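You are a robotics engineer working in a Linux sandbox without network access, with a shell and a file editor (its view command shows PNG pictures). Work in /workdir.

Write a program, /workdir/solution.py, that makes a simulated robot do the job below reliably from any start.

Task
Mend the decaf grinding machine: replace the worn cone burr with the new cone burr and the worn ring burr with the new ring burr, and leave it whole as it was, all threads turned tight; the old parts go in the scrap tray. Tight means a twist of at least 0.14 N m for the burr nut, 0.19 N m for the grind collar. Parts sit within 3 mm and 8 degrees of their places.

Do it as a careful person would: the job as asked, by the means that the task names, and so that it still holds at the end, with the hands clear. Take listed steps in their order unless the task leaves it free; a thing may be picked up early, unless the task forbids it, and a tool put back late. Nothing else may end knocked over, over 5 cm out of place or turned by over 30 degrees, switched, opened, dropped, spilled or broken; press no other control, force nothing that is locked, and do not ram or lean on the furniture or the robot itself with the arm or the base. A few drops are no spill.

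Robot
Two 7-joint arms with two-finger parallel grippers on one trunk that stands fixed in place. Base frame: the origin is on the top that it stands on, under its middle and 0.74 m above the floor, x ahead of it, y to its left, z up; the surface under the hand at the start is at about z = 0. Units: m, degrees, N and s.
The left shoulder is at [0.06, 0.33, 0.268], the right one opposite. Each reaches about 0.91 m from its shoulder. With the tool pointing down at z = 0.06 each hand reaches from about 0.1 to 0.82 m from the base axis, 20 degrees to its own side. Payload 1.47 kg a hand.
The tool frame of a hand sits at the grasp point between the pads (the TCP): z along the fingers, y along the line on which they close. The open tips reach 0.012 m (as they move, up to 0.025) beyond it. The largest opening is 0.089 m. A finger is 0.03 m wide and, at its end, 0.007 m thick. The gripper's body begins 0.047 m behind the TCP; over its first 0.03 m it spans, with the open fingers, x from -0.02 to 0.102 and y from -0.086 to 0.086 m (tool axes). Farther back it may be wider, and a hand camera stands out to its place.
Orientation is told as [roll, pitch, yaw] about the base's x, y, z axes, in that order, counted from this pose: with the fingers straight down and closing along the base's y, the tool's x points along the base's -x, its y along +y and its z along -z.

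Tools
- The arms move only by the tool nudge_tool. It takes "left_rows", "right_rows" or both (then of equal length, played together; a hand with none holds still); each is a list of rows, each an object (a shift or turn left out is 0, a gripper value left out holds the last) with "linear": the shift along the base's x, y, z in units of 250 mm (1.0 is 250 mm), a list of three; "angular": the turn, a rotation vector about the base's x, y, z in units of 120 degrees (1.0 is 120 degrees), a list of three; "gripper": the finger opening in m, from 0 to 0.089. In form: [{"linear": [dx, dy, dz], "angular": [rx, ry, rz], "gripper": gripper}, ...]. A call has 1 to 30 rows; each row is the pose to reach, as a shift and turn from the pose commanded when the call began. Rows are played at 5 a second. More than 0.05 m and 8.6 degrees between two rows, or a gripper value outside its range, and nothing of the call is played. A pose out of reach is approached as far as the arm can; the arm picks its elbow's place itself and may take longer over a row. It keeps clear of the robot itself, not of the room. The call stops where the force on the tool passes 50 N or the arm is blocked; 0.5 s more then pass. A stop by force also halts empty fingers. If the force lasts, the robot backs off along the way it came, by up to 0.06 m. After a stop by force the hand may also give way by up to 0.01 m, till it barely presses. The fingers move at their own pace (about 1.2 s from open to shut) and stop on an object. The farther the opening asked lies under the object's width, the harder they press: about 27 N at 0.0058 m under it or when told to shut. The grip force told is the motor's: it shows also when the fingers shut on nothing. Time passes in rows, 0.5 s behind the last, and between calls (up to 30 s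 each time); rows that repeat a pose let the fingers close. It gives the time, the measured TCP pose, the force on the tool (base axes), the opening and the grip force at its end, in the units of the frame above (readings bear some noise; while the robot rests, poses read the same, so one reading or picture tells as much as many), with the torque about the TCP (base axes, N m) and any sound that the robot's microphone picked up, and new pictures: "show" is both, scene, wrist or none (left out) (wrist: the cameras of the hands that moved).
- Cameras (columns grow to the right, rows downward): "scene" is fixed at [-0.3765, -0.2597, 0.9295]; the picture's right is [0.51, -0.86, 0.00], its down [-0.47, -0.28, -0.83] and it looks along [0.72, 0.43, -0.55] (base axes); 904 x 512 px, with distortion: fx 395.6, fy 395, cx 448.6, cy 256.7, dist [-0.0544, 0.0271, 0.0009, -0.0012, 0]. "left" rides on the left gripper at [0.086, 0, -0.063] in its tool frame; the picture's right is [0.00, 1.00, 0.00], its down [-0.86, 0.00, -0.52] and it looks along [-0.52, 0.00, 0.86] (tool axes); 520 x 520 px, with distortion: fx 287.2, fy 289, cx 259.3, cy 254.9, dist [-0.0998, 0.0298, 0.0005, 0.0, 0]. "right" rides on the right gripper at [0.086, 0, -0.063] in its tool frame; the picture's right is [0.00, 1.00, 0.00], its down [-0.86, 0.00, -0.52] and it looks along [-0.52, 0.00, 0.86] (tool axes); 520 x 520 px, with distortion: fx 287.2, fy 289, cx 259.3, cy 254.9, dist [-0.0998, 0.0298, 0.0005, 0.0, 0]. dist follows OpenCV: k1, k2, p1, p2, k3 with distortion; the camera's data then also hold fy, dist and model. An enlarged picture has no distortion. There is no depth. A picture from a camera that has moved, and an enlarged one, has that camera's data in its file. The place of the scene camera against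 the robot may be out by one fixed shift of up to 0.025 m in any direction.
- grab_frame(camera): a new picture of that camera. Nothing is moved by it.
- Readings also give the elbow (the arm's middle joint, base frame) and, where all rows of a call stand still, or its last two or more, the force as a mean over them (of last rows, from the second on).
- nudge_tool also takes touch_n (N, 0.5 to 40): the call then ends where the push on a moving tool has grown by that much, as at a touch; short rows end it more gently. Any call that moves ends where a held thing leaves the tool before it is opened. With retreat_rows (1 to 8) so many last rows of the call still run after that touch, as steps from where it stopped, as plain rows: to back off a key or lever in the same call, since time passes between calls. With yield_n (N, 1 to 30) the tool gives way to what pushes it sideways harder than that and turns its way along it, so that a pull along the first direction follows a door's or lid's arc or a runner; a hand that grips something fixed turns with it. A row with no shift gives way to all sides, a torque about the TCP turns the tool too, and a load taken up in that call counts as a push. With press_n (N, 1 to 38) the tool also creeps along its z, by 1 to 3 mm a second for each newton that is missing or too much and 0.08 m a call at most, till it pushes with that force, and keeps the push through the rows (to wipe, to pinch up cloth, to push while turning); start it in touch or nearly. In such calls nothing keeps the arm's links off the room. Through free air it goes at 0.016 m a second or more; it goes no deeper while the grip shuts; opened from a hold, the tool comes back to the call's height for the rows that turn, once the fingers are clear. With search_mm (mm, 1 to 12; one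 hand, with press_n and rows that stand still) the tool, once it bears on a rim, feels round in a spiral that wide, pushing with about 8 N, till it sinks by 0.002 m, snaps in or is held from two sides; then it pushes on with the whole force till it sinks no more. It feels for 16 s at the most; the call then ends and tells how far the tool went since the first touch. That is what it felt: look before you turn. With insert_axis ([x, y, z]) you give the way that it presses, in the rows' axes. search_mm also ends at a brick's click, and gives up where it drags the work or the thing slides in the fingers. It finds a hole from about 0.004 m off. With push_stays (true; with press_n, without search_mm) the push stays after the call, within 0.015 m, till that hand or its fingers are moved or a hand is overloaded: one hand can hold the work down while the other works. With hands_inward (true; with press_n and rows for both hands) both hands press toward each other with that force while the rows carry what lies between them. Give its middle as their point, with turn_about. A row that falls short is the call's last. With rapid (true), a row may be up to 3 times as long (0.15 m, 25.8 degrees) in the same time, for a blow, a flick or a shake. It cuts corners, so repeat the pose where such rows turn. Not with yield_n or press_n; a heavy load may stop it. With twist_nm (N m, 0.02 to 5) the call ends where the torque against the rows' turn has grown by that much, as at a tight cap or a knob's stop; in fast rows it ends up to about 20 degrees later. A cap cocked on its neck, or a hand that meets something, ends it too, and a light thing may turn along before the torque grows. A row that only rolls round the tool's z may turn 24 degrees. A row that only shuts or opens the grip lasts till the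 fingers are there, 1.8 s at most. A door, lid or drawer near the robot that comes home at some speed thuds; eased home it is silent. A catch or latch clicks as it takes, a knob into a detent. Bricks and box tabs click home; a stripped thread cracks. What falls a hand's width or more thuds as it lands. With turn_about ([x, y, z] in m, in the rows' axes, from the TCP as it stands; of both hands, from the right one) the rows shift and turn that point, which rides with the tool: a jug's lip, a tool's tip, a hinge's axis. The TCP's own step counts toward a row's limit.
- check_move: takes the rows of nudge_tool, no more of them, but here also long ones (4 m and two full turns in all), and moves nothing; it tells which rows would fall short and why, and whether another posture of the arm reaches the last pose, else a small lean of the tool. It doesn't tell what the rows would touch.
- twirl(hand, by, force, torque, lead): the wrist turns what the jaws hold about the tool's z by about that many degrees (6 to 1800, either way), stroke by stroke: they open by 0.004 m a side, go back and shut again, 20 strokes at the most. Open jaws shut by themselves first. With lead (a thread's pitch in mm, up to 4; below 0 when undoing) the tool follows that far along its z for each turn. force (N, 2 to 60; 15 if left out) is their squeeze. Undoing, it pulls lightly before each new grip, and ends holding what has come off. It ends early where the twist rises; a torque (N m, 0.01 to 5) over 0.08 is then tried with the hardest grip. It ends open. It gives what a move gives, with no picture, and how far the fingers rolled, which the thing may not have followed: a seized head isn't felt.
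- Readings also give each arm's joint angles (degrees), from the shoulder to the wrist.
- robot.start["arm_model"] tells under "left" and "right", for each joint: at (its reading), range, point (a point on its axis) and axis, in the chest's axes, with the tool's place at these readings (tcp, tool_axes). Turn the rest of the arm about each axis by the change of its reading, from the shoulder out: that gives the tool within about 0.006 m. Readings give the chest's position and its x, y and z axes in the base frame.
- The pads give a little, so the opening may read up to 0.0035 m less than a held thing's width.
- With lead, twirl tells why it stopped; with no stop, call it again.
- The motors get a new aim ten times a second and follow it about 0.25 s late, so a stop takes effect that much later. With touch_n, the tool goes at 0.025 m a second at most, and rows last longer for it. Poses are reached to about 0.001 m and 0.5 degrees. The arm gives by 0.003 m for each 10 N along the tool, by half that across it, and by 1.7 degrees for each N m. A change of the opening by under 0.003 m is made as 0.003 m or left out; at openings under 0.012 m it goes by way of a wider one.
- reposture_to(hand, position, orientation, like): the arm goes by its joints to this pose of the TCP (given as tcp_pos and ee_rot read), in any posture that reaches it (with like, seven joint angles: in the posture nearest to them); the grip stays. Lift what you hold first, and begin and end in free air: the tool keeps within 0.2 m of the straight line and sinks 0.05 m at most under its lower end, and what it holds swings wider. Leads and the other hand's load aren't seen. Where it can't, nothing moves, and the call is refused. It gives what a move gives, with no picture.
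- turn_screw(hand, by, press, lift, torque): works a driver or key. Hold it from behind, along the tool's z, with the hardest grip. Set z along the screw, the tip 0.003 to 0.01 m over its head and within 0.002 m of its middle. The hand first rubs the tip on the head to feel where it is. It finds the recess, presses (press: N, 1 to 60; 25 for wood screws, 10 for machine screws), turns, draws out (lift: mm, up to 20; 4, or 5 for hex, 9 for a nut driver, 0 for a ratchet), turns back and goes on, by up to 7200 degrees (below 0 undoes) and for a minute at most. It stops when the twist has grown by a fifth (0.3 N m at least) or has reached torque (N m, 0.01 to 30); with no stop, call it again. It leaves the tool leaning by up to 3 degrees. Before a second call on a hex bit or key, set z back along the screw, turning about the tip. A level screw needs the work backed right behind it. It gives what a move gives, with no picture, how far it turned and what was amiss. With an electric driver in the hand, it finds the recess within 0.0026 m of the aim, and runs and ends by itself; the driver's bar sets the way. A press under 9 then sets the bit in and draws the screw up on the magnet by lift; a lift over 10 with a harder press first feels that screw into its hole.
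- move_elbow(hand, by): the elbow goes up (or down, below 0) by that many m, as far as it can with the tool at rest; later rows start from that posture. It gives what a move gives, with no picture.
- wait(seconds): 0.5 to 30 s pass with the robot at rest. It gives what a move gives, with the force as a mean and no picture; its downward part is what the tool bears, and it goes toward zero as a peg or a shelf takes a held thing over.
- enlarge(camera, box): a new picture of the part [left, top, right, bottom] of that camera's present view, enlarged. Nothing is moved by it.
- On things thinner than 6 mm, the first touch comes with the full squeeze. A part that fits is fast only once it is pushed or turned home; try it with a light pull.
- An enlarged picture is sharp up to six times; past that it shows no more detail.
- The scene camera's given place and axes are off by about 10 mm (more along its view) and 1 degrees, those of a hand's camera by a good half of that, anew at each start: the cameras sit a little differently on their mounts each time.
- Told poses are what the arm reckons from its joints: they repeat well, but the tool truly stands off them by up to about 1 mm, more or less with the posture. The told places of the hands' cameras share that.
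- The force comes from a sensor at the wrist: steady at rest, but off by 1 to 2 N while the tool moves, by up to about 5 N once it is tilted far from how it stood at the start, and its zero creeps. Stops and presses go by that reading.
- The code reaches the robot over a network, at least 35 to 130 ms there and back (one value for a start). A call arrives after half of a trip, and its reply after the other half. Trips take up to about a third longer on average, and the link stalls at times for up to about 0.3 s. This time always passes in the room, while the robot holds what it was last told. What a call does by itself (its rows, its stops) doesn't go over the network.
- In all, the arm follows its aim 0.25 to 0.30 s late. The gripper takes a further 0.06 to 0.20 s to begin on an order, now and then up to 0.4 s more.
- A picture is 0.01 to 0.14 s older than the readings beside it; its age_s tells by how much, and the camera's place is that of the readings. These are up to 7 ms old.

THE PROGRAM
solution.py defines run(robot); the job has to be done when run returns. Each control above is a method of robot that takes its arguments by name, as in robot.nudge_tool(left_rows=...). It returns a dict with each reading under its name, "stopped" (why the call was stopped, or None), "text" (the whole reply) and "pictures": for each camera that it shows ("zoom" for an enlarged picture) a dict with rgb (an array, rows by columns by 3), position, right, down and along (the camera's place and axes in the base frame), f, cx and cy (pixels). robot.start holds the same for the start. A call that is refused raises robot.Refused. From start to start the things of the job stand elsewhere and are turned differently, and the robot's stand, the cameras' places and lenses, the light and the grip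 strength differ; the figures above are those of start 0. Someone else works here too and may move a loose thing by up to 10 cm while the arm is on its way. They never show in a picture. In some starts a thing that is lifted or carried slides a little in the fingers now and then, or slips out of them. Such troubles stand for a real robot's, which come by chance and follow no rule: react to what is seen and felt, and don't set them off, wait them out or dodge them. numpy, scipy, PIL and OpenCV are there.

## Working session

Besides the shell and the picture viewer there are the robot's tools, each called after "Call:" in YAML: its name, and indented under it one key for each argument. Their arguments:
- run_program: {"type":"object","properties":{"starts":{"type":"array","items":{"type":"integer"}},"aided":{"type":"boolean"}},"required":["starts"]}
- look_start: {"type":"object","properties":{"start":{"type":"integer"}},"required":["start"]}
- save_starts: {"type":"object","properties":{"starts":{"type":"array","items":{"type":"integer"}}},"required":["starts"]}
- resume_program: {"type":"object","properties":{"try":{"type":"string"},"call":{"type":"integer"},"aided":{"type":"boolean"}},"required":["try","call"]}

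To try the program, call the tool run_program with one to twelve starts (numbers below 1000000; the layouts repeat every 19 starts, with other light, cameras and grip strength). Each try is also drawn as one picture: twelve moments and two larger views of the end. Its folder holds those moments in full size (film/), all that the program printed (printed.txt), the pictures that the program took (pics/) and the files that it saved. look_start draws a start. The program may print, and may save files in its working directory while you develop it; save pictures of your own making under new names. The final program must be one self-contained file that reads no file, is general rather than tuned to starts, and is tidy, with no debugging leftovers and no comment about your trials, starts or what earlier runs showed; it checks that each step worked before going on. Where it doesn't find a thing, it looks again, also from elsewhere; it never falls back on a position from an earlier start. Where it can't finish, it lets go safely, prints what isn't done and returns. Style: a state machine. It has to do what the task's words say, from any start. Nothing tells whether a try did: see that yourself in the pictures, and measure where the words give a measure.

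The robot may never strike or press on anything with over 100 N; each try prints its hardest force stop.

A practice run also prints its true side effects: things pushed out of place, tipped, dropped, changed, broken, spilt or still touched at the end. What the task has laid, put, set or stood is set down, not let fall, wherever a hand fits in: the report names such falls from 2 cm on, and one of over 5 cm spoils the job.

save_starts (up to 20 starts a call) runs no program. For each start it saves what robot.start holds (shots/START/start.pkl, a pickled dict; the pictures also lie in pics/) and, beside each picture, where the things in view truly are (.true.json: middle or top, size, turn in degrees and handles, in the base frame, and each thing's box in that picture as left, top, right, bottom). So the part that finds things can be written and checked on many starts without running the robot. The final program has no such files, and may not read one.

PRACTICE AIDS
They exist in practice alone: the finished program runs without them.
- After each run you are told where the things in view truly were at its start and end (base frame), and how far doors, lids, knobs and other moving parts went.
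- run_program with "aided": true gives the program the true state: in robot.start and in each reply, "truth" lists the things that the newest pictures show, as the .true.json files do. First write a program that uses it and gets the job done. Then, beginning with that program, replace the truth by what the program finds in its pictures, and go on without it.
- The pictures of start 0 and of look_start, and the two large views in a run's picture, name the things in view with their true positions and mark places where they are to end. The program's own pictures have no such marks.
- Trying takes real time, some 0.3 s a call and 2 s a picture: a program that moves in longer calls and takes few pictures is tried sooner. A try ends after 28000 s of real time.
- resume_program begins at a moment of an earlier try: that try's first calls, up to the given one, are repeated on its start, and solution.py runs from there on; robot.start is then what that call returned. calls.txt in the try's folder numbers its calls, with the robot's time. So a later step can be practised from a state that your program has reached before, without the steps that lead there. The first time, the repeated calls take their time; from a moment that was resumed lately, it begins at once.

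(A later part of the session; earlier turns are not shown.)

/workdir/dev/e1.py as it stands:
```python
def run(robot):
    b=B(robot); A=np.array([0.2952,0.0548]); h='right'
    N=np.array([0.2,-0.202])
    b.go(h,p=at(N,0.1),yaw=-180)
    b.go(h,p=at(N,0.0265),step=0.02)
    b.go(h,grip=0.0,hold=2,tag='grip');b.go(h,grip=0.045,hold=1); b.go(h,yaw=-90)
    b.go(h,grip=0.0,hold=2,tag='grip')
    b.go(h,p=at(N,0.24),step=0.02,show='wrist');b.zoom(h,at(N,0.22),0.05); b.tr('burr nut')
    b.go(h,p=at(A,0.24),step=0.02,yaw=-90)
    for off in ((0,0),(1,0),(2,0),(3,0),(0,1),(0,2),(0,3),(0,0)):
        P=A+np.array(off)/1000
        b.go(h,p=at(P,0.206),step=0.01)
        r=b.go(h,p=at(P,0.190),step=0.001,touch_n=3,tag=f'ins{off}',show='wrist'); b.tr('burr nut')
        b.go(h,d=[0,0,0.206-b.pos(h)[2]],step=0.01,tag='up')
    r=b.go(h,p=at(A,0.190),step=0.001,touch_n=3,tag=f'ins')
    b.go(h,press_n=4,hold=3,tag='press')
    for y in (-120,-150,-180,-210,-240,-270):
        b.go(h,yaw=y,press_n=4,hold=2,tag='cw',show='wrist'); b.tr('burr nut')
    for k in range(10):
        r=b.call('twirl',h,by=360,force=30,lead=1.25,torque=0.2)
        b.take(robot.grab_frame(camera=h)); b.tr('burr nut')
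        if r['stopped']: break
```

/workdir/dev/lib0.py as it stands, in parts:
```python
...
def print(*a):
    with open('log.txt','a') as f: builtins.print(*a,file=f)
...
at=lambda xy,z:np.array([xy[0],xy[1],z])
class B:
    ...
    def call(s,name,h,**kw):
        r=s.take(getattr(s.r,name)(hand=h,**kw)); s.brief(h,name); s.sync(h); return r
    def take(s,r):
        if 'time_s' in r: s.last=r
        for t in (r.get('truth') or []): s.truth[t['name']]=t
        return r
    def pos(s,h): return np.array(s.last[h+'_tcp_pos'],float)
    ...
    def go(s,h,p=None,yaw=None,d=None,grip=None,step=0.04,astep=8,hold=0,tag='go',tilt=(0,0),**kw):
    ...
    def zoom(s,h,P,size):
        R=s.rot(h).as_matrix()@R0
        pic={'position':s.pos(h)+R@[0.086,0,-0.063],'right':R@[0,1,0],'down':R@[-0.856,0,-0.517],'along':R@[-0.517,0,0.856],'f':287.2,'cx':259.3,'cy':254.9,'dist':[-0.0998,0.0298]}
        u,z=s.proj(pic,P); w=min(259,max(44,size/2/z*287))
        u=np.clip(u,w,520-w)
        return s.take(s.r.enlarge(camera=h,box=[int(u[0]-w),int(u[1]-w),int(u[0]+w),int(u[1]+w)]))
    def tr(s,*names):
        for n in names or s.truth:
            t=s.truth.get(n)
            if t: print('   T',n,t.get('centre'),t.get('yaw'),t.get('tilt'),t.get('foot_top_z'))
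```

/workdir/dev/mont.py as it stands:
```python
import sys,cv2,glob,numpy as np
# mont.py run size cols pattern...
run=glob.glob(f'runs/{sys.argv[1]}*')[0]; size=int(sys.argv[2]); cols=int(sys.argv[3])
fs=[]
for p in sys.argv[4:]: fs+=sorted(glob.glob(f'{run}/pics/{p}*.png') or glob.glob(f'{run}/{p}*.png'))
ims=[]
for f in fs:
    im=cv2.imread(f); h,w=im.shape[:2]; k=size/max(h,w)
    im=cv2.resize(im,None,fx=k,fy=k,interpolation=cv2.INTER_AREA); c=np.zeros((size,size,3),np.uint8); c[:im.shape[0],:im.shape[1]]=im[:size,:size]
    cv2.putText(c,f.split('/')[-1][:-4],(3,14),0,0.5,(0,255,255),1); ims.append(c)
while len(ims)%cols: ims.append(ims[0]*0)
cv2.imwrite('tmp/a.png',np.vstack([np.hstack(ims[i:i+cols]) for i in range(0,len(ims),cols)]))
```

```bash
cd /workdir; sed 's/stopped in row.*as was asked.*/TOUCH/' runs/014*/log.txt | cut -c1-260; tail -1 runs/014*/calls.txt
```

```text
grip r p=200.3 -201.0 26.9 r=-0.1 0.4 180.0 F=0.1 -0.3 0.1 T=0.04 0.01 0.0 g=0.0195/26.9 
grip r p=200.6 -200.6 26.7 r=-0.2 0.4 -90.1 F=0.1 -0.3 0.0 T=0.03 0.0 0.01 g=0.0195/26.7 
go r p=200.6 -201.3 104.7 r=0.0 0.6 -90.1 F=0.6 -0.2 0.4 T=0.03 0.09 -0.01 g=0.0/17.4 stopped in row 5 (right hand): the held thing left the tool; the commanded pose is now the measured one
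   T burr nut [0.17, -0.202, 0.008] -68.0 168 [-0.002, 0.018]
ins(0, 0) r p=294.7 55.2 198.2 r=0.0 0.0 -90.1 F=-0.1 -0.3 0.6 T=0.01 0.01 0.01 g=0.0/16.7 TOUCH
   T burr nut [0.169, -0.202, 0.008] -67.0 180 [0.0, 0.015]
up r p=295.2 54.2 205.8 r=0.0 0.1 -90.1 F=0.5 -0.6 -0.1 T=0.08 0.07 0.0 g=0.0/16.8 
ins(1, 0) r p=296.8 54.5 198.0 r=0.0 0.0 -90.1 F=-0.3 -0.7 0.8 T=0.01 0.01 0.01 g=0.0/17.5 TOUCH
   T burr nut [0.169, -0.202, 0.008] -67.0 180 [0.0, 0.015]
up r p=296.1 54.2 206.7 r=0.0 0.1 -90.1 F=0.2 -0.4 -0.1 T=0.05 0.03 0.0 g=0.0/16.4 
ins(2, 0) r p=296.8 54.8 198.2 r=0.0 0.0 -90.1 F=0.0 -0.6 0.5 T=0.01 0.04 0.01 g=0.0/17.1 TOUCH
   T burr nut [0.169, -0.202, 0.008] -67.0 180 [0.0, 0.015]
up r p=296.6 54.5 205.7 r=0.0 0.1 -90.1 F=0.2 -0.5 0.0 T=0.08 0.03 0.0 g=0.0/17.2 
ins(3, 0) r p=298.7 54.9 198.4 r=0.0 0.0 -90.1 F=0.2 -0.6 0.1 T=0.05 0.06 0.01 g=0.0/17.1 TOUCH
   T burr nut [0.169, -0.202, 0.008] -67.0 180 [0.0, 0.015]
up r p=298.6 54.8 206.0 r=0.0 0.1 -90.1 F=0.0 -0.5 0.0 T=0.06 0.0 0.0 g=0.0/16.5 
ins(0, 1) r p=294.8 55.9 198.4 r=0.0 0.0 -90.1 F=0.5 -0.3 0.1 T=0.01 0.08 0.01 g=0.0/17.1 TOUCH
   T burr nut [0.169, -0.202, 0.008] -67.0 180 [0.0, 0.015]
up r p=294.4 55.3 205.6 r=0.0 0.1 -90.1 F=0.3 -0.3 0.1 T=0.05 0.05 0.0 g=0.0/16.8 
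ins(0, 2) r p=295.3 56.9 198.0 r=0.0 0.0 -90.1 F=0.0 -0.2 0.1 T=0.0 0.02 0.0 g=0.0/16.7 TOUCH
   T burr nut [0.169, -0.202, 0.008] -67.0 180 [0.0, 0.015]
up r p=295.1 56.7 206.2 r=0.0 0.1 -90.1 F=0.3 -0.2 -0.2 T=0.02 0.04 0.0 g=0.0/17.0 
ins(0, 3) r p=295.4 57.3 198.3 r=0.0 0.0 -90.1 F=0.1 -0.6 0.2 T=0.07 0.04 0.0 g=0.0/17.2 TOUCH
   T burr nut [0.169, -0.202, 0.008] -67.0 180 [0.0, 0.015]
up r p=294.9 57.7 205.8 r=0.0 0.1 -90.1 F=0.5 -0.4 -0.2 T=0.05 0.07 0.0 g=0.0/16.7 
ins(0, 0) r p=294.7 54.7 198.4 r=0.0 0.0 -90.1 F=0.2 -0.5 0.4 T=0.04 0.06 0.0 g=0.0/16.8 TOUCH
   T burr nut [0.169, -0.202, 0.008] -67.0 180 [0.0, 0.015]
up r p=294.9 54.1 205.6 r=0.0 0.1 -90.1 F=0.1 -0.7 -0.2 T=0.1 0.02 0.0 g=0.0/16.8 
ins r p=295.2 55.3 198.4 r=0.0 0.0 -90.1 F=0.3 -0.4 0.3 T=0.03 0.07 0.01 g=0.0/17.0 TOUCH
press r p=295.3 55.5 198.3 r=0.0 0.0 -90.1 F=-0.2 -2.3 4.9 T=-0.01 0.07 0.01 g=0.0/20.9 
cw r p=295.9 55.6 198.0 r=0.0 0.3 -119.9 F=1.5 -0.3 4.4 T=0.01 0.05 0.0 g=0.0/21.2 
   T burr nut [0.169, -0.202, 0.008] -67.0 180 [0.0, 0.015]
cw r p=295.6 55.2 198.0 r=-0.1 -0.3 -150.1 F=-0.6 -1.9 5.8 T=-0.03 0.06 0.02 g=0.0/17.3 
   T burr nut [0.169, -0.202, 0.008] -67.0 180 [0.0, 0.015]
cw r p=295.8 55.2 198.0 r=0.1 0.1 -180.0 F=1.6 0.0 3.4 T=0.07 0.04 0.01 g=0.0/16.4 
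   T burr nut [0.169, -0.202, 0.008] -67.0 180 [0.0, 0.015]
cw r p=295.3 54.7 198.0 r=0.1 0.0 149.9 F=0.1 -0.2 1.3 T=0.03 0.04 0.0 g=0.0/18.8 
   T burr nut [0.169, -0.202, 0.008] -67.0 180 [0.0, 0.015]
cw r p=295.9 55.1 198.1 r=0.3 -0.1 120.1 F=-0.1 -2.8 5.7 T=-0.01 0.1 0.0 g=0.0/16.6 
   T burr nut [0.169, -0.202, 0.008] -67.0 180 [0.0, 0.015]
cw r p=295.4 55.1 198.0 r=-0.1 0.0 89.9 F=0.6 -1.6 3.5 T=0.02 0.09 0.0 g=0.0/20.7 
   T burr nut [0.169, -0.202, 0.008] -67.0 180 [0.0, 0.015]
twirl r p=295.4 55.1 198.0 r=-0.1 0.0 90.1 F=0.2 -0.4 0.1 T=0.05 0.05 0.0 g=0.0/17.1 the jaws are shut, and hold nothing fingers rolled: 0.0 strokes: 0 stopped: the jaws are shut, and hold nothing
   T burr nut [0.169, -0.202, 0.008] -67.0 180 [0.0, 0.015]
228 682.2 s grab_frame
```

```bash
cd /workdir; python3 - <<'E'
s=open('dev/e1.py').read()
s=s.replace("    b.go(h,p=at(N,0.24),step=0.02,show='wrist');b.zoom(h,at(N,0.22),0.05); b.tr('burr nut')\n    b.go(h,p=at(A,0.24),step=0.02,yaw=-90)\n",
"""    for z in (0.03,0.04,0.06,0.08,0.1,0.14,0.18,0.24):
        if b.go(h,p=at(N,z),step=0.01,show='wrist',tag='lift')['stopped']: return
        b.tr('burr nut')
    b.zoom(h,at(N,0.22),0.05)
    if b.go(h,p=at(A,0.24),step=0.02,yaw=-90)['stopped']: return
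""")
s=s.replace("(0,0),(1,0),(2,0),(3,0),(0,1),(0,2),(0,3),(0,0)","(0,0),(1,0),(2,0),(0,1),(0,2)")
open('dev/e1.py','w').write(s)
E
cat dev/lib0.py dev/e1.py > solution.py
```

```text
(no output)
```

Call:
resume_program:
  try: "runs/013_start0"
  call: 185
  aided: true

```text
start 0: the program ran to its end; ended at 689 s after 41 calls; force stops 0; side effects: none; picture: runs/015_start0/film.png
truly, at the start (base frame, m): decaf grinder middle [0.281, 0.038, 0.087], turned -42.0 degrees; new cone burr middle [0.301, 0.38, 0.018], turned -87.0 degrees; new ring burr middle [0.304, 0.312, 0.017], turned -87.0 degrees; dose hopper middle [0.295, 0.055, 0.197], turned -42.0 degrees; hopper lid middle [0.295, 0.055, 0.233], turned -42.0 degrees; catch cup middle [0.251, 0.005, 0.042], turned -42.0 degrees; grind collar middle [0.295, 0.055, 0.161], turned -42.0 degrees; burr scrap tray top [0.302, -0.285, 0.006], turned -79.0 degrees; burr change leaflet middle [0.595, -0.054, 0.293], turned -92.0 degrees
truly, at the end (base frame, m): decaf grinder middle [0.283, 0.038, 0.087], turned -43.0 degrees; new cone burr middle [0.298, 0.054, 0.152], turned -72.0 degrees; new ring burr middle [0.304, 0.312, 0.017], turned -87.0 degrees; dose hopper middle [0.291, -0.12, 0.03], turned -42.0 degrees; hopper lid middle [0.291, -0.12, 0.066], turned -42.0 degrees; catch cup middle [0.253, 0.006, 0.042], turned -43.0 degrees; burr nut middle [0.245, 0.132, 0.01], turned -128.0 degrees; grind collar middle [0.3, 0.22, 0.018], turned 4.0 degrees; worn ring burr middle [0.301, -0.255, 0.017], turned -38.0 degrees; burr scrap tray top [0.302, -0.285, 0.006], turned -79.0 degrees; spares tray middle [0.303, 0.342, 0.008], turned -87.0 degrees; orange t-shirt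 middle [0.313, 0.604, 0.036], its own corners (two of the hem, then the upper outer ends) [[0.258, 0.522, 0.006], [0.25, 0.688, 0.013], [0.287, 0.655, 0.015], [0.309, 0.573, 0.005]], the middle of its top edge [0.322, 0.664, 0.009], 19% lying open; laundry basket middle [0.306, 0.598, 0.023], turned -90.0 degrees; burr change leaflet middle [0.595, -0.054, 0.293], turned -92.0 degrees; scrap tray middle [0.302, -0.285, 0.013], turned -79.0 degrees
```

```bash
cd /workdir; sed 's/stopped in row.*as was asked.*/TOUCH/' runs/015*/log.txt | grep -v ^up| cut -c1-260; tail -1 runs/015*/calls.txt
```

```text
grip r p=200.3 -201.0 26.9 r=-0.1 0.4 180.0 F=0.1 -0.3 0.1 T=0.04 0.01 0.0 g=0.0195/26.9 
grip r p=200.6 -200.6 26.7 r=-0.2 0.4 -90.1 F=0.1 -0.3 0.0 T=0.03 0.0 0.01 g=0.0195/26.7 
lift r p=200.1 -201.5 30.3 r=-0.2 0.4 -90.1 F=-0.2 -0.6 -0.5 T=0.07 -0.02 0.0 g=0.0195/27.2 
   T burr nut [0.2, -0.201, 0.011] -113.0 0 [0.003, 0.019]
lift r p=199.9 -201.1 40.5 r=-0.2 0.4 -90.1 F=0.0 -0.3 -0.4 T=0.04 -0.01 0.0 g=0.0195/27.3 
   T burr nut [0.2, -0.201, 0.021] -113.0 0 [0.014, 0.029]
lift r p=200.2 -201.1 60.5 r=-0.2 0.4 -90.1 F=0.2 -0.2 -0.2 T=0.03 0.03 0.0 g=0.0195/27.1 
   T burr nut [0.2, -0.201, 0.041] -113.0 0 [0.034, 0.049]
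lift r p=200.2 -200.7 80.6 r=-0.2 0.4 -90.1 F=-0.1 -0.3 -0.3 T=0.04 0.0 0.0 g=0.0195/26.7 
   T burr nut [0.201, -0.201, 0.061] -113.0 0 [0.054, 0.069]
lift r p=200.2 -200.7 100.1 r=-0.2 0.4 -90.1 F=0.3 -0.3 -0.2 T=0.04 0.04 0.01 g=0.0195/27.1 
   T burr nut [0.2, -0.201, 0.081] -113.0 0 [0.073, 0.088]
lift r p=199.7 -201.0 140.4 r=-0.2 0.4 -90.1 F=0.0 -0.3 -0.4 T=0.04 0.01 0.0 g=0.0195/26.6 
   T burr nut [0.2, -0.201, 0.121] -113.0 0 [0.114, 0.129]
lift r p=200.2 -201.1 180.1 r=-0.2 0.4 -90.1 F=0.0 -0.3 -0.3 T=0.04 0.01 0.0 g=0.0195/26.8 
   T burr nut [0.2, -0.201, 0.161] -113.0 0 [0.153, 0.168]
lift r p=200.5 -200.8 240.5 r=-0.2 0.3 -90.1 F=0.2 -0.4 -0.5 T=0.05 0.03 0.0 g=0.0195/27.4 
   T burr nut [0.201, -0.201, 0.221] -113.0 0 [0.214, 0.229]
ins(0, 0) r p=295.4 55.6 200.0 r=0.1 0.3 -90.1 F=-0.2 -0.9 -0.4 T=0.05 0.01 0.01 g=0.0195/26.6 TOUCH
   T burr nut [0.296, 0.055, 0.181] -113.0 4 [0.173, 0.189]
ins(1, 0) r p=295.8 55.3 198.6 r=-0.3 0.0 -90.1 F=0.0 -0.2 0.0 T=0.08 0.04 0.03 g=0.0195/27.2 TOUCH
   T burr nut [0.296, 0.054, 0.179] -113.0 0 [0.171, 0.187]
ins(2, 0) r p=297.4 54.6 199.3 r=0.0 0.3 -90.1 F=0.0 -0.3 0.4 T=0.12 0.09 0.02 g=0.0195/27.0 TOUCH
   T burr nut [0.298, 0.054, 0.179] -113.0 0 [0.171, 0.187]
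ins(0, 1) r p=295.6 56.1 201.7 r=0.3 -0.1 -90.1 F=0.3 -0.5 0.3 T=0.07 0.05 0.01 g=0.0195/26.8 TOUCH
   T burr nut [0.296, 0.055, 0.182] -113.0 0 [0.174, 0.189]
ins(0, 2) r p=295.6 56.1 201.7 r=-0.1 -0.4 -90.1 F=0.2 -0.4 0.5 T=0.02 0.02 0.0 g=0.0195/26.8 TOUCH
   T burr nut [0.296, 0.055, 0.182] -113.0 0 [0.174, 0.189]
ins r p=295.3 56.4 201.3 r=-0.1 -0.4 -90.1 F=0.2 -0.4 0.1 T=0.04 0.01 0.01 g=0.0195/26.9 TOUCH
press r p=295.5 56.3 201.3 r=0.1 0.0 -90.1 F=0.1 1.0 3.3 T=0.06 -0.01 0.01 g=0.0195/27.0 
cw r p=295.5 56.5 201.3 r=-0.1 0.1 -120.0 F=1.1 -0.6 3.9 T=0.04 0.0 0.01 g=0.0195/27.0 
   T burr nut [0.295, 0.056, 0.182] -143.0 0 [0.174, 0.189]
cw r p=295.8 56.3 201.3 r=-0.2 0.1 -149.8 F=1.0 0.8 4.1 T=0.04 0.06 0.01 g=0.0195/26.7 
   T burr nut [0.295, 0.056, 0.182] -172.0 0 [0.174, 0.189]
cw r p=295.5 55.9 201.2 r=0.2 -0.5 179.7 F=-0.5 -1.2 4.1 T=0.02 0.07 0.0 g=0.0195/26.8 
   T burr nut [0.295, 0.056, 0.182] 157.0 0 [0.174, 0.189]
cw r p=295.5 55.5 201.4 r=-0.1 0.1 150.0 F=1.2 0.0 3.1 T=0.06 0.02 0.01 g=0.0195/26.7 
   T burr nut [0.295, 0.056, 0.182] 127.0 0 [0.174, 0.189]
cw r p=295.4 55.3 201.3 r=-0.2 0.0 119.8 F=1.1 0.3 3.2 T=0.06 0.02 0.01 g=0.0195/26.4 
   T burr nut [0.295, 0.056, 0.182] 97.0 0 [0.174, 0.189]
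cw r p=295.3 56.2 201.4 r=0.3 0.0 90.3 F=-0.1 -0.6 3.2 T=0.05 0.05 0.01 g=0.0195/26.8 
   T burr nut [0.295, 0.057, 0.182] 68.0 0 [0.174, 0.189]
twirl r p=295.2 56.2 198.6 r=-0.1 -0.3 -89.9 F=0.3 -0.4 0.1 T=0.05 0.04 0.01 g=0.0/21.6 the grip shut on nothing heard: thud fingers rolled: 0.0 strokes: 0 stopped: the grip shut on nothing
   T burr nut [0.245, 0.132, 0.01] -128.0 88 [-0.004, 0.024]
226 689.0 s grab_frame
```

```bash
cd /workdir; grep ^up runs/015*/log.txt | cut -c1-200; sed -n 186,200p runs/015*/calls.txt | tr '\n' ';'
```

```text
up r p=296.3 55.7 205.6 r=0.1 0.3 -90.1 F=0.2 -0.3 -0.3 T=0.03 0.04 0.01 g=0.0195/26.9 
up r p=296.2 53.7 205.7 r=-0.3 0.0 -90.2 F=0.4 -0.4 -0.3 T=0.05 0.07 0.0 g=0.0195/26.6 
up r p=297.3 54.6 206.3 r=0.3 -0.1 -90.1 F=0.0 -0.2 -0.7 T=0.02 0.01 0.0 g=0.0195/26.6 
up r p=295.4 55.8 206.1 r=0.3 -0.1 -90.1 F=0.1 -0.3 -0.6 T=0.03 0.02 0.0 g=0.0195/26.8 
up r p=295.4 55.8 205.9 r=-0.1 -0.4 -90.2 F=0.4 -0.3 -0.5 T=0.04 0.06 -0.01 g=0.0195/27.1 
186 611.1 s nudge_tool;187 613.9 s nudge_tool;188 616.0 s nudge_tool;189 617.6 s nudge_tool;190 620.7 s nudge_tool;191 622.7 s nudge_tool;192 623.6 s nudge_tool;193 624.6 s nudge_tool;194 625.7 s nudge_tool;195 627.0 s nudge_tool;196 628.2 s nudge_tool;197 629.9 s nudge_tool;198 631.4 s nudge_tool;199 633.2 s nudge_tool;200 633.4 s enlarge;
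```

```bash
cd /workdir; cat > dev/e1.py <<'E'
def run(robot):
    b=B(robot); A=np.array([0.2952,0.0548]); h='right'
    b.go(h,p=at(A,0.206),step=0.01,yaw=-30)
    r=b.go(h,p=at(A,0.190),step=0.001,touch_n=3,tag=f'ins',show='wrist'); b.tr('burr nut')
    b.go(h,press_n=4,hold=3,tag='press',show='wrist'); b.tr('burr nut')
    for y in (-60,-120,-180,-270):
        b.go(h,yaw=y,press_n=4,hold=2,tag='cw',show='wrist'); b.tr('burr nut')
    b.go(h,d=[0,0,0.002],hold=2,tag='pull');b.go(h,d=[0,0,-0.002],hold=2)
    for k in range(10):
        r=b.call('twirl',h,by=720,force=30,lead=1.25,torque=0.2)
        b.take(robot.grab_frame(camera=h)); b.tr('burr nut','decaf grinder')
        if r['stopped']: break
    b.go(h,p=at(A,0.191),yaw=-120,grip=0.04)
    b.go(h,grip=0,hold=1,tag='g')
    b.go(h,yaw=-150,astep=1.5,twist_nm=0.25,tag='tight',show='wrist'); b.tr('burr nut','decaf grinder')
    b.go(h,hold=4,tag='rest')
    b.go(h,grip=0.04,hold=1,tag='g')
    b.go(h,p=at(A,0.26)); b.go(h,p=[0.3,-0.35,0.3],yaw=-180)
E
cat dev/lib0.py dev/e1.py > solution.py
```

```text
(no output)
```

Call:
resume_program:
  try: "runs/015_start0"
  call: 201
  aided: true

```text
start 0: the program ran to its end; ended at 817 s after 22 calls; force stops 0; side effects: none; picture: runs/016_start0/film.png
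truly, at the start (base frame, m): decaf grinder middle [0.281, 0.038, 0.087], turned -42.0 degrees; new cone burr middle [0.301, 0.38, 0.018], turned -87.0 degrees; new ring burr middle [0.304, 0.312, 0.017], turned -87.0 degrees; dose hopper middle [0.295, 0.055, 0.197], turned -42.0 degrees; hopper lid middle [0.295, 0.055, 0.233], turned -42.0 degrees; catch cup middle [0.251, 0.005, 0.042], turned -42.0 degrees; grind collar middle [0.295, 0.055, 0.161], turned -42.0 degrees; burr scrap tray top [0.302, -0.285, 0.006], turned -79.0 degrees; burr change leaflet middle [0.595, -0.054, 0.293], turned -92.0 degrees
truly, at the end (base frame, m): decaf grinder middle [0.281, 0.038, 0.087], turned -42.0 degrees; new cone burr middle [0.295, 0.055, 0.152], turned -67.0 degrees; new ring burr middle [0.304, 0.312, 0.017], turned -87.0 degrees; dose hopper middle [0.291, -0.12, 0.03], turned -42.0 degrees; hopper lid middle [0.291, -0.12, 0.066], turned -42.0 degrees; catch cup middle [0.251, 0.005, 0.042], turned -42.0 degrees; burr nut middle [0.295, 0.055, 0.172], turned -62.0 degrees; grind collar middle [0.3, 0.22, 0.018], turned 4.0 degrees; worn cone burr middle [0.299, -0.316, 0.018], turned -42.0 degrees; worn ring burr middle [0.301, -0.255, 0.017], turned -38.0 degrees; burr scrap tray top [0.302, -0.285, 0.006], turned -79.0 degrees; spares tray middle [0.303, 0.342, 0.008], turned -87.0 degrees; orange t-shirt middle [0.313, 0.604, 0.036], its own corners (two of the hem, then the upper outer ends) [[0.258, 0.522, 0.006], [0.25, 0.688, 0.013], [0.287, 0.655, 0.015], [0.309, 0.573, 0.005]], the middle of its top edge [0.322, 0.664, 0.009], 19% lying open; scrap tray middle [0.302, -0.285, 0.013], turned -79.0 degrees; laundry basket middle [0.306, 0.598, 0.023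], turned -90.0 degrees; red napkin middle [0.264, -0.533, 0.018], its own corners [[0.197, -0.45, 0.005], [0.176, -0.61, 0.005], [0.356, -0.594, 0.005], [0.324, -0.449, 0.005]], 33% lying open
```

```bash
cd /workdir; sed 's/stopped in row.*as was asked.*/TOUCH/' runs/016*/log.txt | cut -c1-300; tail -1 runs/016*/calls.txt
```

```text
ins r p=294.8 54.7 198.6 r=-0.1 0.1 -30.2 F=0.3 -0.7 0.1 T=0.07 0.07 0.01 g=0.0195/26.8 TOUCH
   T burr nut [0.295, 0.055, 0.179] -53.0 0 [0.171, 0.187]
press r p=294.8 54.7 198.6 r=-0.1 0.0 -30.2 F=-0.1 -2.3 4.4 T=-0.02 0.1 0.01 g=0.0195/26.9 
   T burr nut [0.295, 0.055, 0.179] -53.0 0 [0.171, 0.186]
cw r p=295.0 54.8 198.5 r=-0.1 0.1 -59.6 F=-0.4 -2.9 5.4 T=0.0 0.06 0.02 g=0.0195/26.8 
   T burr nut [0.295, 0.055, 0.179] -82.0 0 [0.171, 0.186]
cw r p=295.2 54.9 198.2 r=0.0 0.0 -120.3 F=-0.1 -1.3 3.3 T=-0.01 0.09 0.03 g=0.0195/27.1 
   T burr nut [0.295, 0.055, 0.179] -143.0 0 [0.171, 0.186]
cw r p=295.6 54.5 197.9 r=0.1 -0.3 180.0 F=-0.3 -3.2 2.4 T=0.07 0.0 0.0 g=0.0195/26.8 
   T burr nut [0.295, 0.055, 0.178] 158.0 0 [0.171, 0.186]
cw r p=295.2 54.2 197.4 r=0.2 0.3 90.0 F=-0.4 -4.1 4.0 T=0.04 0.02 0.01 g=0.0195/27.3 
   T burr nut [0.295, 0.055, 0.178] 68.0 0 [0.171, 0.186]
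pull r p=295.2 54.2 197.4 r=0.2 0.3 90.2 F=1.9 -2.2 -1.7 T=0.06 0.04 -0.01 g=0.0195/27.5 
twirl r p=295.2 54.3 194.2 r=0.6 -0.1 90.0 F=0.0 -0.4 -0.1 T=0.05 0.0 0.01 g=0.0296/0.1  fingers rolled: 720.0 strokes: 5
   T burr nut [0.295, 0.055, 0.176] 67.0 0 [0.168, 0.183]
   T decaf grinder [0.281, 0.038, 0.087] -42.0 0 [0.0, 0.174]
twirl r p=294.8 54.1 192.8 r=0.2 -0.5 89.8 F=0.2 -0.5 0.0 T=0.06 0.03 0.01 g=0.0296/0.0  fingers rolled: 720.0 strokes: 5
   T burr nut [0.295, 0.055, 0.173] 68.0 0 [0.166, 0.181]
   T decaf grinder [0.281, 0.038, 0.087] -42.0 0 [0.0, 0.174]
twirl r p=294.8 54.3 190.0 r=-0.5 -0.1 -175.5 F=0.1 -0.2 -0.4 T=0.03 0.02 0.0 g=0.0301/0.1 the twist at the wrist rose to the torque asked for fingers rolled: 504.0 strokes: 5 stopped: the twist at the wrist rose to the torque asked for
   T burr nut [0.295, 0.055, 0.172] -62.0 0 [0.164, 0.179]
   T decaf grinder [0.281, 0.038, 0.087] -42.0 0 [0.0, 0.174]
g r p=295.1 54.3 191.3 r=-0.2 -0.1 -120.2 F=-0.6 -0.2 0.3 T=0.07 0.11 0.0 g=0.0203/27.1 
tight r p=295.1 54.3 191.2 r=-0.1 -0.1 -131.7 F=0.3 0.3 0.0 T=0.09 0.09 0.04 g=0.0195/27.2 stopped in row 9 (right hand): the torque grew by the amount asked; the commanded pose is now the measured one
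   T burr nut [0.295, 0.055, 0.172] -62.0 0 [0.164, 0.179]
   T decaf grinder [0.281, 0.038, 0.087] -42.0 0 [0.0, 0.174]
rest r p=295.1 54.3 191.2 r=-0.1 -0.1 -131.6 F=0.3 -0.4 -0.1 T=0.06 0.03 0.01 g=0.0195/27.2 
g r p=295.1 54.3 191.2 r=-0.1 -0.1 -131.6 F=0.3 -0.3 0.0 T=0.03 0.04 0.01 g=0.04/0.1 
223 817.2 s nudge_tool
```

```bash
cd /workdir; cat > dev/e1.py <<'E'
def run(robot):
    b=B(robot); A=np.array([0.2952,0.0546]); h='left'
    C=np.array([0.304,0.312])
    b.go(h,p=at(C,0.15),yaw=270,grip=0.07)
    b.go(h,p=at(C,0.036),step=0.02); b.zoom(h,at(C,0.028),0.07)
    b.go(h,grip=0.0,hold=2,tag='grip'); b.zoom(h,at(C,0.028),0.07)
    if b.go(h,p=at(C,0.24),step=0.01,show='wrist')['stopped']: return
    b.zoom(h,at(C,0.23),0.07); b.tr('new ring burr')
    if b.go(h,p=at(A,0.24),step=0.01,yaw=180)['stopped']: return
    for off in ((0,0),(2,0),(3.5,0),(0,2),(0,3.5),(0,0)):
        P=A+np.array(off)/1000
        b.go(h,p=at(P,0.185),step=0.01)
        r=b.go(h,p=at(P,0.165),step=0.001,touch_n=3,tag=f'ins{off}',show='wrist'); b.tr('new ring burr','decaf grinder')
        if off!=(0,0) or 0: b.go(h,d=[0,0,0.185-b.pos(h)[2]],step=0.01)
    b.go(h,grip=0.07,hold=1)
    b.go(h,p=at(A,0.24),show='wrist'); b.zoom(h,at(A,0.16),0.07); b.tr('new ring burr','decaf grinder')
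    C=np.array([0.3,0.22])
    b.go(h,p=at(C,0.26),yaw=225,grip=0.085)
    b.go(h,p=at(C,0.0295),step=0.02); b.zoom(h,at(C,0.036),0.09)
    b.go(h,grip=0.0,hold=2,tag='grip'); b.zoom(h,at(C,0.036),0.09)
    if b.go(h,p=at(C,0.24),step=0.01,show='wrist')['stopped']: return
    if b.go(h,p=at(A,0.24),step=0.01,yaw=270)['stopped']: return
    for off in ((0,0),(2,0),(3.5,0),(0,2),(0,3.5),(0,0)):
        P=A+np.array(off)/1000
        b.go(h,p=at(P,0.20),step=0.01)
        r=b.go(h,p=at(P,0.172),step=0.001,touch_n=3,tag=f'ins{off}',show='wrist'); b.tr('grind collar','decaf grinder')
        if off!=(0,0): b.go(h,d=[0,0,0.2-b.pos(h)[2]],step=0.01)
    for y in (240,180,30):
        b.go(h,yaw=y,press_n=4,hold=2,tag='cw',show='wrist'); b.tr('grind collar')
    for k in range(10):
        r=b.call('twirl',h,by=720,force=30,lead=2,torque=0.25)
        b.take(robot.grab_frame(camera=h)); b.tr('grind collar','decaf grinder')
        if r['stopped']: break
E
cat dev/lib0.py dev/e1.py > solution.py
```

```text
(no output)
```

Call:
resume_program:
  try: "runs/016_start0"
  call: 223
  aided: true

```text
start 0: the program ran to its end; ended at 1020 s after 57 calls; force stops 0; side effects: none; picture: runs/017_start0/film.png
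truly, at the start (base frame, m): decaf grinder middle [0.281, 0.038, 0.087], turned -42.0 degrees; new cone burr middle [0.301, 0.38, 0.018], turned -87.0 degrees; new ring burr middle [0.304, 0.312, 0.017], turned -87.0 degrees; dose hopper middle [0.295, 0.055, 0.197], turned -42.0 degrees; hopper lid middle [0.295, 0.055, 0.233], turned -42.0 degrees; catch cup middle [0.251, 0.005, 0.042], turned -42.0 degrees; grind collar middle [0.295, 0.055, 0.161], turned -42.0 degrees; burr scrap tray top [0.302, -0.285, 0.006], turned -79.0 degrees; burr change leaflet middle [0.595, -0.054, 0.293], turned -92.0 degrees
truly, at the end (base frame, m): decaf grinder middle [0.281, 0.038, 0.087], turned -42.0 degrees; new ring burr middle [0.295, 0.055, 0.151], turned -176.0 degrees; dose hopper middle [0.291, -0.12, 0.03], turned -42.0 degrees; hopper lid middle [0.291, -0.12, 0.066], turned -42.0 degrees; catch cup middle [0.251, 0.006, 0.042], turned -42.0 degrees; burr nut middle [0.295, 0.055, 0.171], turned -62.0 degrees; grind collar middle [0.295, 0.055, 0.161], turned 116.0 degrees; worn cone burr middle [0.299, -0.316, 0.018], turned -42.0 degrees; worn ring burr middle [0.301, -0.255, 0.017], turned -38.0 degrees; burr scrap tray top [0.302, -0.285, 0.006], turned -79.0 degrees; scrap tray middle [0.302, -0.285, 0.013], turned -79.0 degrees; burr change leaflet middle [0.595, -0.054, 0.293], turned -92.0 degrees; spares tray middle [0.303, 0.342, 0.008], turned -88.0 degrees; red napkin middle [0.264, -0.533, 0.018], its own corners [[0.197, -0.45, 0.005], [0.176, -0.61, 0.005], [0.356, -0.594, 0.005], [0.324, -0.449, 0.005]], 33% lying open; linen basket middle [0.266, -0.535, 0.018], turned -90.0 degrees; coffee bag middle [0.572, 0.01, -0.147], turned -84.0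 degrees
```

```bash
cd /workdir; sed 's/stopped in row.*as was asked.*/TOUCH/' runs/017*/log.txt | cut -c1-200; tail -1 runs/017*/calls.txt;python3 dev/mont.py 017 330 6 '*zoom'
```

```text
grip l p=303.9 312.3 36.2 r=-0.1 0.1 -90.1 F=1.0 0.4 -0.4 T=-0.1 0.17 -0.01 g=0.0477/26.9 
   T new ring burr [0.303, 0.313, 0.221] -87.0 0 [0.21, 0.232]
ins(0, 0) l p=295.4 55.5 173.3 r=0.0 0.2 -179.8 F=0.8 0.2 -0.3 T=-0.07 0.11 0.0 g=0.0477/26.1 TOUCH
   T new ring burr [0.295, 0.055, 0.154] -177.0 0 [0.143, 0.165]
   T decaf grinder [0.281, 0.038, 0.087] -42.0 0 [0.0, 0.174]
ins(2, 0) l p=296.7 54.6 178.9 r=0.2 -0.2 -179.8 F=0.6 0.4 -2.3 T=-0.05 0.11 -0.01 g=0.0477/26.7 TOUCH
   T new ring burr [0.297, 0.054, 0.16] -177.0 0 [0.149, 0.171]
   T decaf grinder [0.281, 0.038, 0.087] -42.0 0 [0.0, 0.174]
ins(3.5, 0) l p=298.0 54.5 183.4 r=-0.1 0.2 -179.9 F=0.1 1.8 -1.2 T=-0.03 0.15 -0.03 g=0.0477/26.2 TOUCH
   T new ring burr [0.298, 0.054, 0.164] -177.0 0 [0.153, 0.175]
   T decaf grinder [0.281, 0.038, 0.087] -42.0 0 [0.0, 0.174]
ins(0, 2) l p=295.7 55.7 178.2 r=-0.1 0.2 -179.8 F=0.3 -0.8 -1.0 T=-0.02 0.11 0.0 g=0.0477/26.5 TOUCH
   T new ring burr [0.296, 0.056, 0.159] -177.0 0 [0.148, 0.17]
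   T decaf grinder [0.281, 0.038, 0.087] -42.0 0 [0.0, 0.174]
ins(0, 3.5) l p=295.5 57.7 180.2 r=-0.2 -0.1 -179.9 F=1.1 -0.6 -0.5 T=-0.01 0.16 -0.01 g=0.0477/26.2 TOUCH
   T new ring burr [0.295, 0.058, 0.161] -177.0 0 [0.15, 0.172]
   T decaf grinder [0.281, 0.038, 0.087] -42.0 0 [0.0, 0.174]
ins(0, 0) l p=295.1 55.6 173.7 r=0.4 -0.3 -179.9 F=0.7 -0.4 -0.5 T=0.08 0.11 -0.01 g=0.0477/26.4 TOUCH
   T new ring burr [0.295, 0.055, 0.154] -177.0 1 [0.143, 0.166]
   T decaf grinder [0.281, 0.038, 0.087] -42.0 0 [0.0, 0.174]
   T new ring burr [0.295, 0.055, 0.151] -177.0 0 [0.14, 0.162]
   T decaf grinder [0.281, 0.038, 0.087] -42.0 0 [0.0, 0.174]
grip l p=300.2 220.4 29.1 r=-0.3 0.0 -134.9 F=0.8 -0.3 -0.7 T=0.05 0.16 0.01 g=0.0627/26.3 
ins(0, 0) l p=295.6 55.4 178.5 r=-0.1 -0.2 -90.2 F=3.4 -1.8 -6.2 T=-0.08 0.34 -0.02 g=0.0627/26.5 TOUCH
   T grind collar [0.295, 0.055, 0.167] 49.0 0 [0.149, 0.185]
   T decaf grinder [0.281, 0.038, 0.087] -42.0 0 [0.0, 0.174]
ins(2, 0) l p=296.3 54.4 183.7 r=0.0 0.2 -90.2 F=0.7 0.1 -2.5 T=0.0 0.12 -0.01 g=0.0627/27.0 TOUCH
   T grind collar [0.296, 0.053, 0.172] 50.0 2 [0.153, 0.191]
   T decaf grinder [0.281, 0.038, 0.087] -42.0 0 [0.0, 0.174]
ins(3.5, 0) l p=298.8 54.4 184.7 r=0.0 0.2 -90.2 F=0.4 -0.2 -2.2 T=0.03 0.08 0.0 g=0.0627/26.3 TOUCH
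   T grind collar [0.299, 0.053, 0.173] 50.0 1 [0.154, 0.192]
   T decaf grinder [0.281, 0.038, 0.087] -42.0 0 [0.0, 0.174]
ins(0, 2) l p=295.7 56.8 181.0 r=-0.1 -0.1 -90.2 F=0.4 0.4 -2.3 T=-0.05 0.08 0.0 g=0.0624/25.7 TOUCH
   T grind collar [0.295, 0.055, 0.169] 51.0 1 [0.15, 0.188]
   T decaf grinder [0.281, 0.038, 0.087] -42.0 0 [0.0, 0.174]
ins(0, 3.5) l p=295.2 56.6 179.6 r=0.0 -0.2 -90.2 F=3.4 -3.2 -3.1 T=0.02 0.0 -0.02 g=0.0621/24.4 TOUCH
   T grind collar [0.295, 0.055, 0.167] 56.0 0 [0.149, 0.185]
   T decaf grinder [0.281, 0.038, 0.087] -42.0 0 [0.0, 0.174]
ins(0, 0) l p=295.1 56.3 183.5 r=-0.1 -0.1 -90.2 F=0.8 0.0 -1.1 T=0.0 0.12 -0.01 g=0.0608/21.7 TOUCH
   T grind collar [0.294, 0.055, 0.168] 56.0 4 [0.147, 0.189]
   T decaf grinder [0.281, 0.038, 0.087] -42.0 0 [0.0, 0.174]
cw l p=295.6 55.9 183.5 r=0.0 0.2 -120.0 F=1.8 3.1 3.6 T=-0.04 0.21 -0.01 g=0.0608/26.4 
   T grind collar [0.294, 0.055, 0.168] 26.0 4 [0.147, 0.189]
cw l p=296.4 55.1 183.6 r=0.1 0.4 179.9 F=3.2 0.8 2.7 T=0.1 0.12 -0.01 g=0.0608/26.8 
   T grind collar [0.295, 0.056, 0.168] -34.0 4 [0.147, 0.19]
cw l p=294.2 54.5 183.3 r=-0.3 -0.2 29.9 F=-0.6 -2.1 1.3 T=-0.2 0.07 0.0 g=0.0608/27.3 
   T grind collar [0.296, 0.054, 0.168] 176.0 4 [0.147, 0.189]
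twirl l p=294.8 54.8 184.8 r=-0.3 -0.3 29.7 F=0.4 0.3 -0.7 T=-0.06 0.08 -0.01 g=0.0755/0.2  fingers rolled: 720.0 strokes: 5
   T grind collar [0.295, 0.055, 0.163] 176.0 0 [0.145, 0.181]
   T decaf grinder [0.281, 0.038, 0.087] -42.0 0 [0.0, 0.174]
twirl l p=295.0 55.0 182.4 r=-0.7 -0.5 32.4 F=0.4 0.0 -0.8 T=0.0 0.07 0.0 g=0.0712/0.0 the twist at the wrist rose to the torque asked for fingers rolled: 370.0 strokes: 4 stopped: the twist at the wr
   T grind collar [0.295, 0.055, 0.161] 116.0 0 [0.143, 0.179]
   T decaf grinder [0.281, 0.038, 0.087] -42.0 0 [0.0, 0.174]
280 1019.9 s grab_frame
```

View /workdir/tmp/a.png

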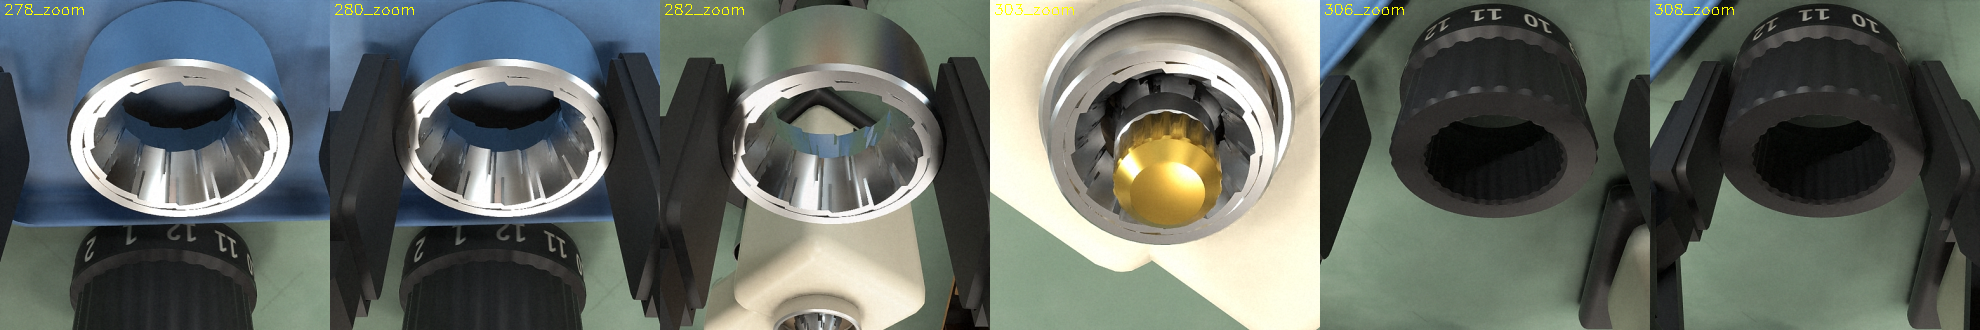

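```bash
cd /workdir; cat > dev/e2.py <<'E'
def run(robot):
    b=B(robot); h='left'
    b.go('right',p=[0.3,-0.35,0.42],yaw=-180,show='wrist')
    b.go(h,d=[0,0,0.48-b.pos(h)[2]])
    b.go(h,p=[0.22,0.2,0.45],yaw=180,show='wrist')
    b.go(h,p=[0.22,0.35,0.3],yaw=180,show='wrist'); b.tr('new cone burr','new ring burr','hopper lid','spares tray','scrap tray')
    def c(n): return np.array(b.truth[n]['centre'])
    for rep in range(3):
      for n,dz,op in (('new cone burr',0.029,0.045),('new ring burr',0.024,0.07)):
        if b.truth[n]['tilt']>10: continue
        P=c(n); b.go(h,p=P+[0,0,0.1],grip=op,show='wrist')
        if np.linalg.norm(c(n)-P)>0.003: print('MOVED',n,P,c(n)); P=c(n); b.go(h,p=P+[0,0,0.1])
        b.go(h,p=P+[0,0,dz],step=0.02,show='wrist')
        if np.linalg.norm(c(n)-P)>0.003: print('MOVED2',n,P,c(n)); b.go(h,p=P+[0,0,0.1]); continue
        b.go(h,grip=0,hold=1)
        ok=True
        for Q in (P+[0,0,0.28],P+[0,-0.2,0.28],P+[0,0,0.28],P+[0,0,dz+0.012]):
            r=b.go(h,p=Q,step=0.03,show='wrist')
            if r['stopped']:
                print(r['time_s'],[l for l in r['text'].split('\n') if 'heard' in l]); robot.wait(seconds=2); b.go(h,p=[0.22,0.3,0.3],show='wrist'); b.tr(n); ok=False; break
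            print('  ',n[4:8],np.round((c(n)-b.pos(h))*1000),b.truth[n]['tilt'],end='') if 0 else print('  ',n[4:8],np.round((c(n)-b.pos(h))*1000),b.truth[n]['tilt'])
        if ok:
            b.go(h,d=[0,0,-0.02],step=0.002,touch_n=2); b.go(h,grip=op,hold=1); b.go(h,p=P+[0,0,0.1],show='wrist')
    b.go(h,p=[0.22,0.3,0.3],show='wrist'); b.tr('new cone burr','new ring burr','hopper lid','spares tray','scrap tray')
E
cat dev/lib0.py dev/e2.py > solution.py
```

```text
(no output)
```

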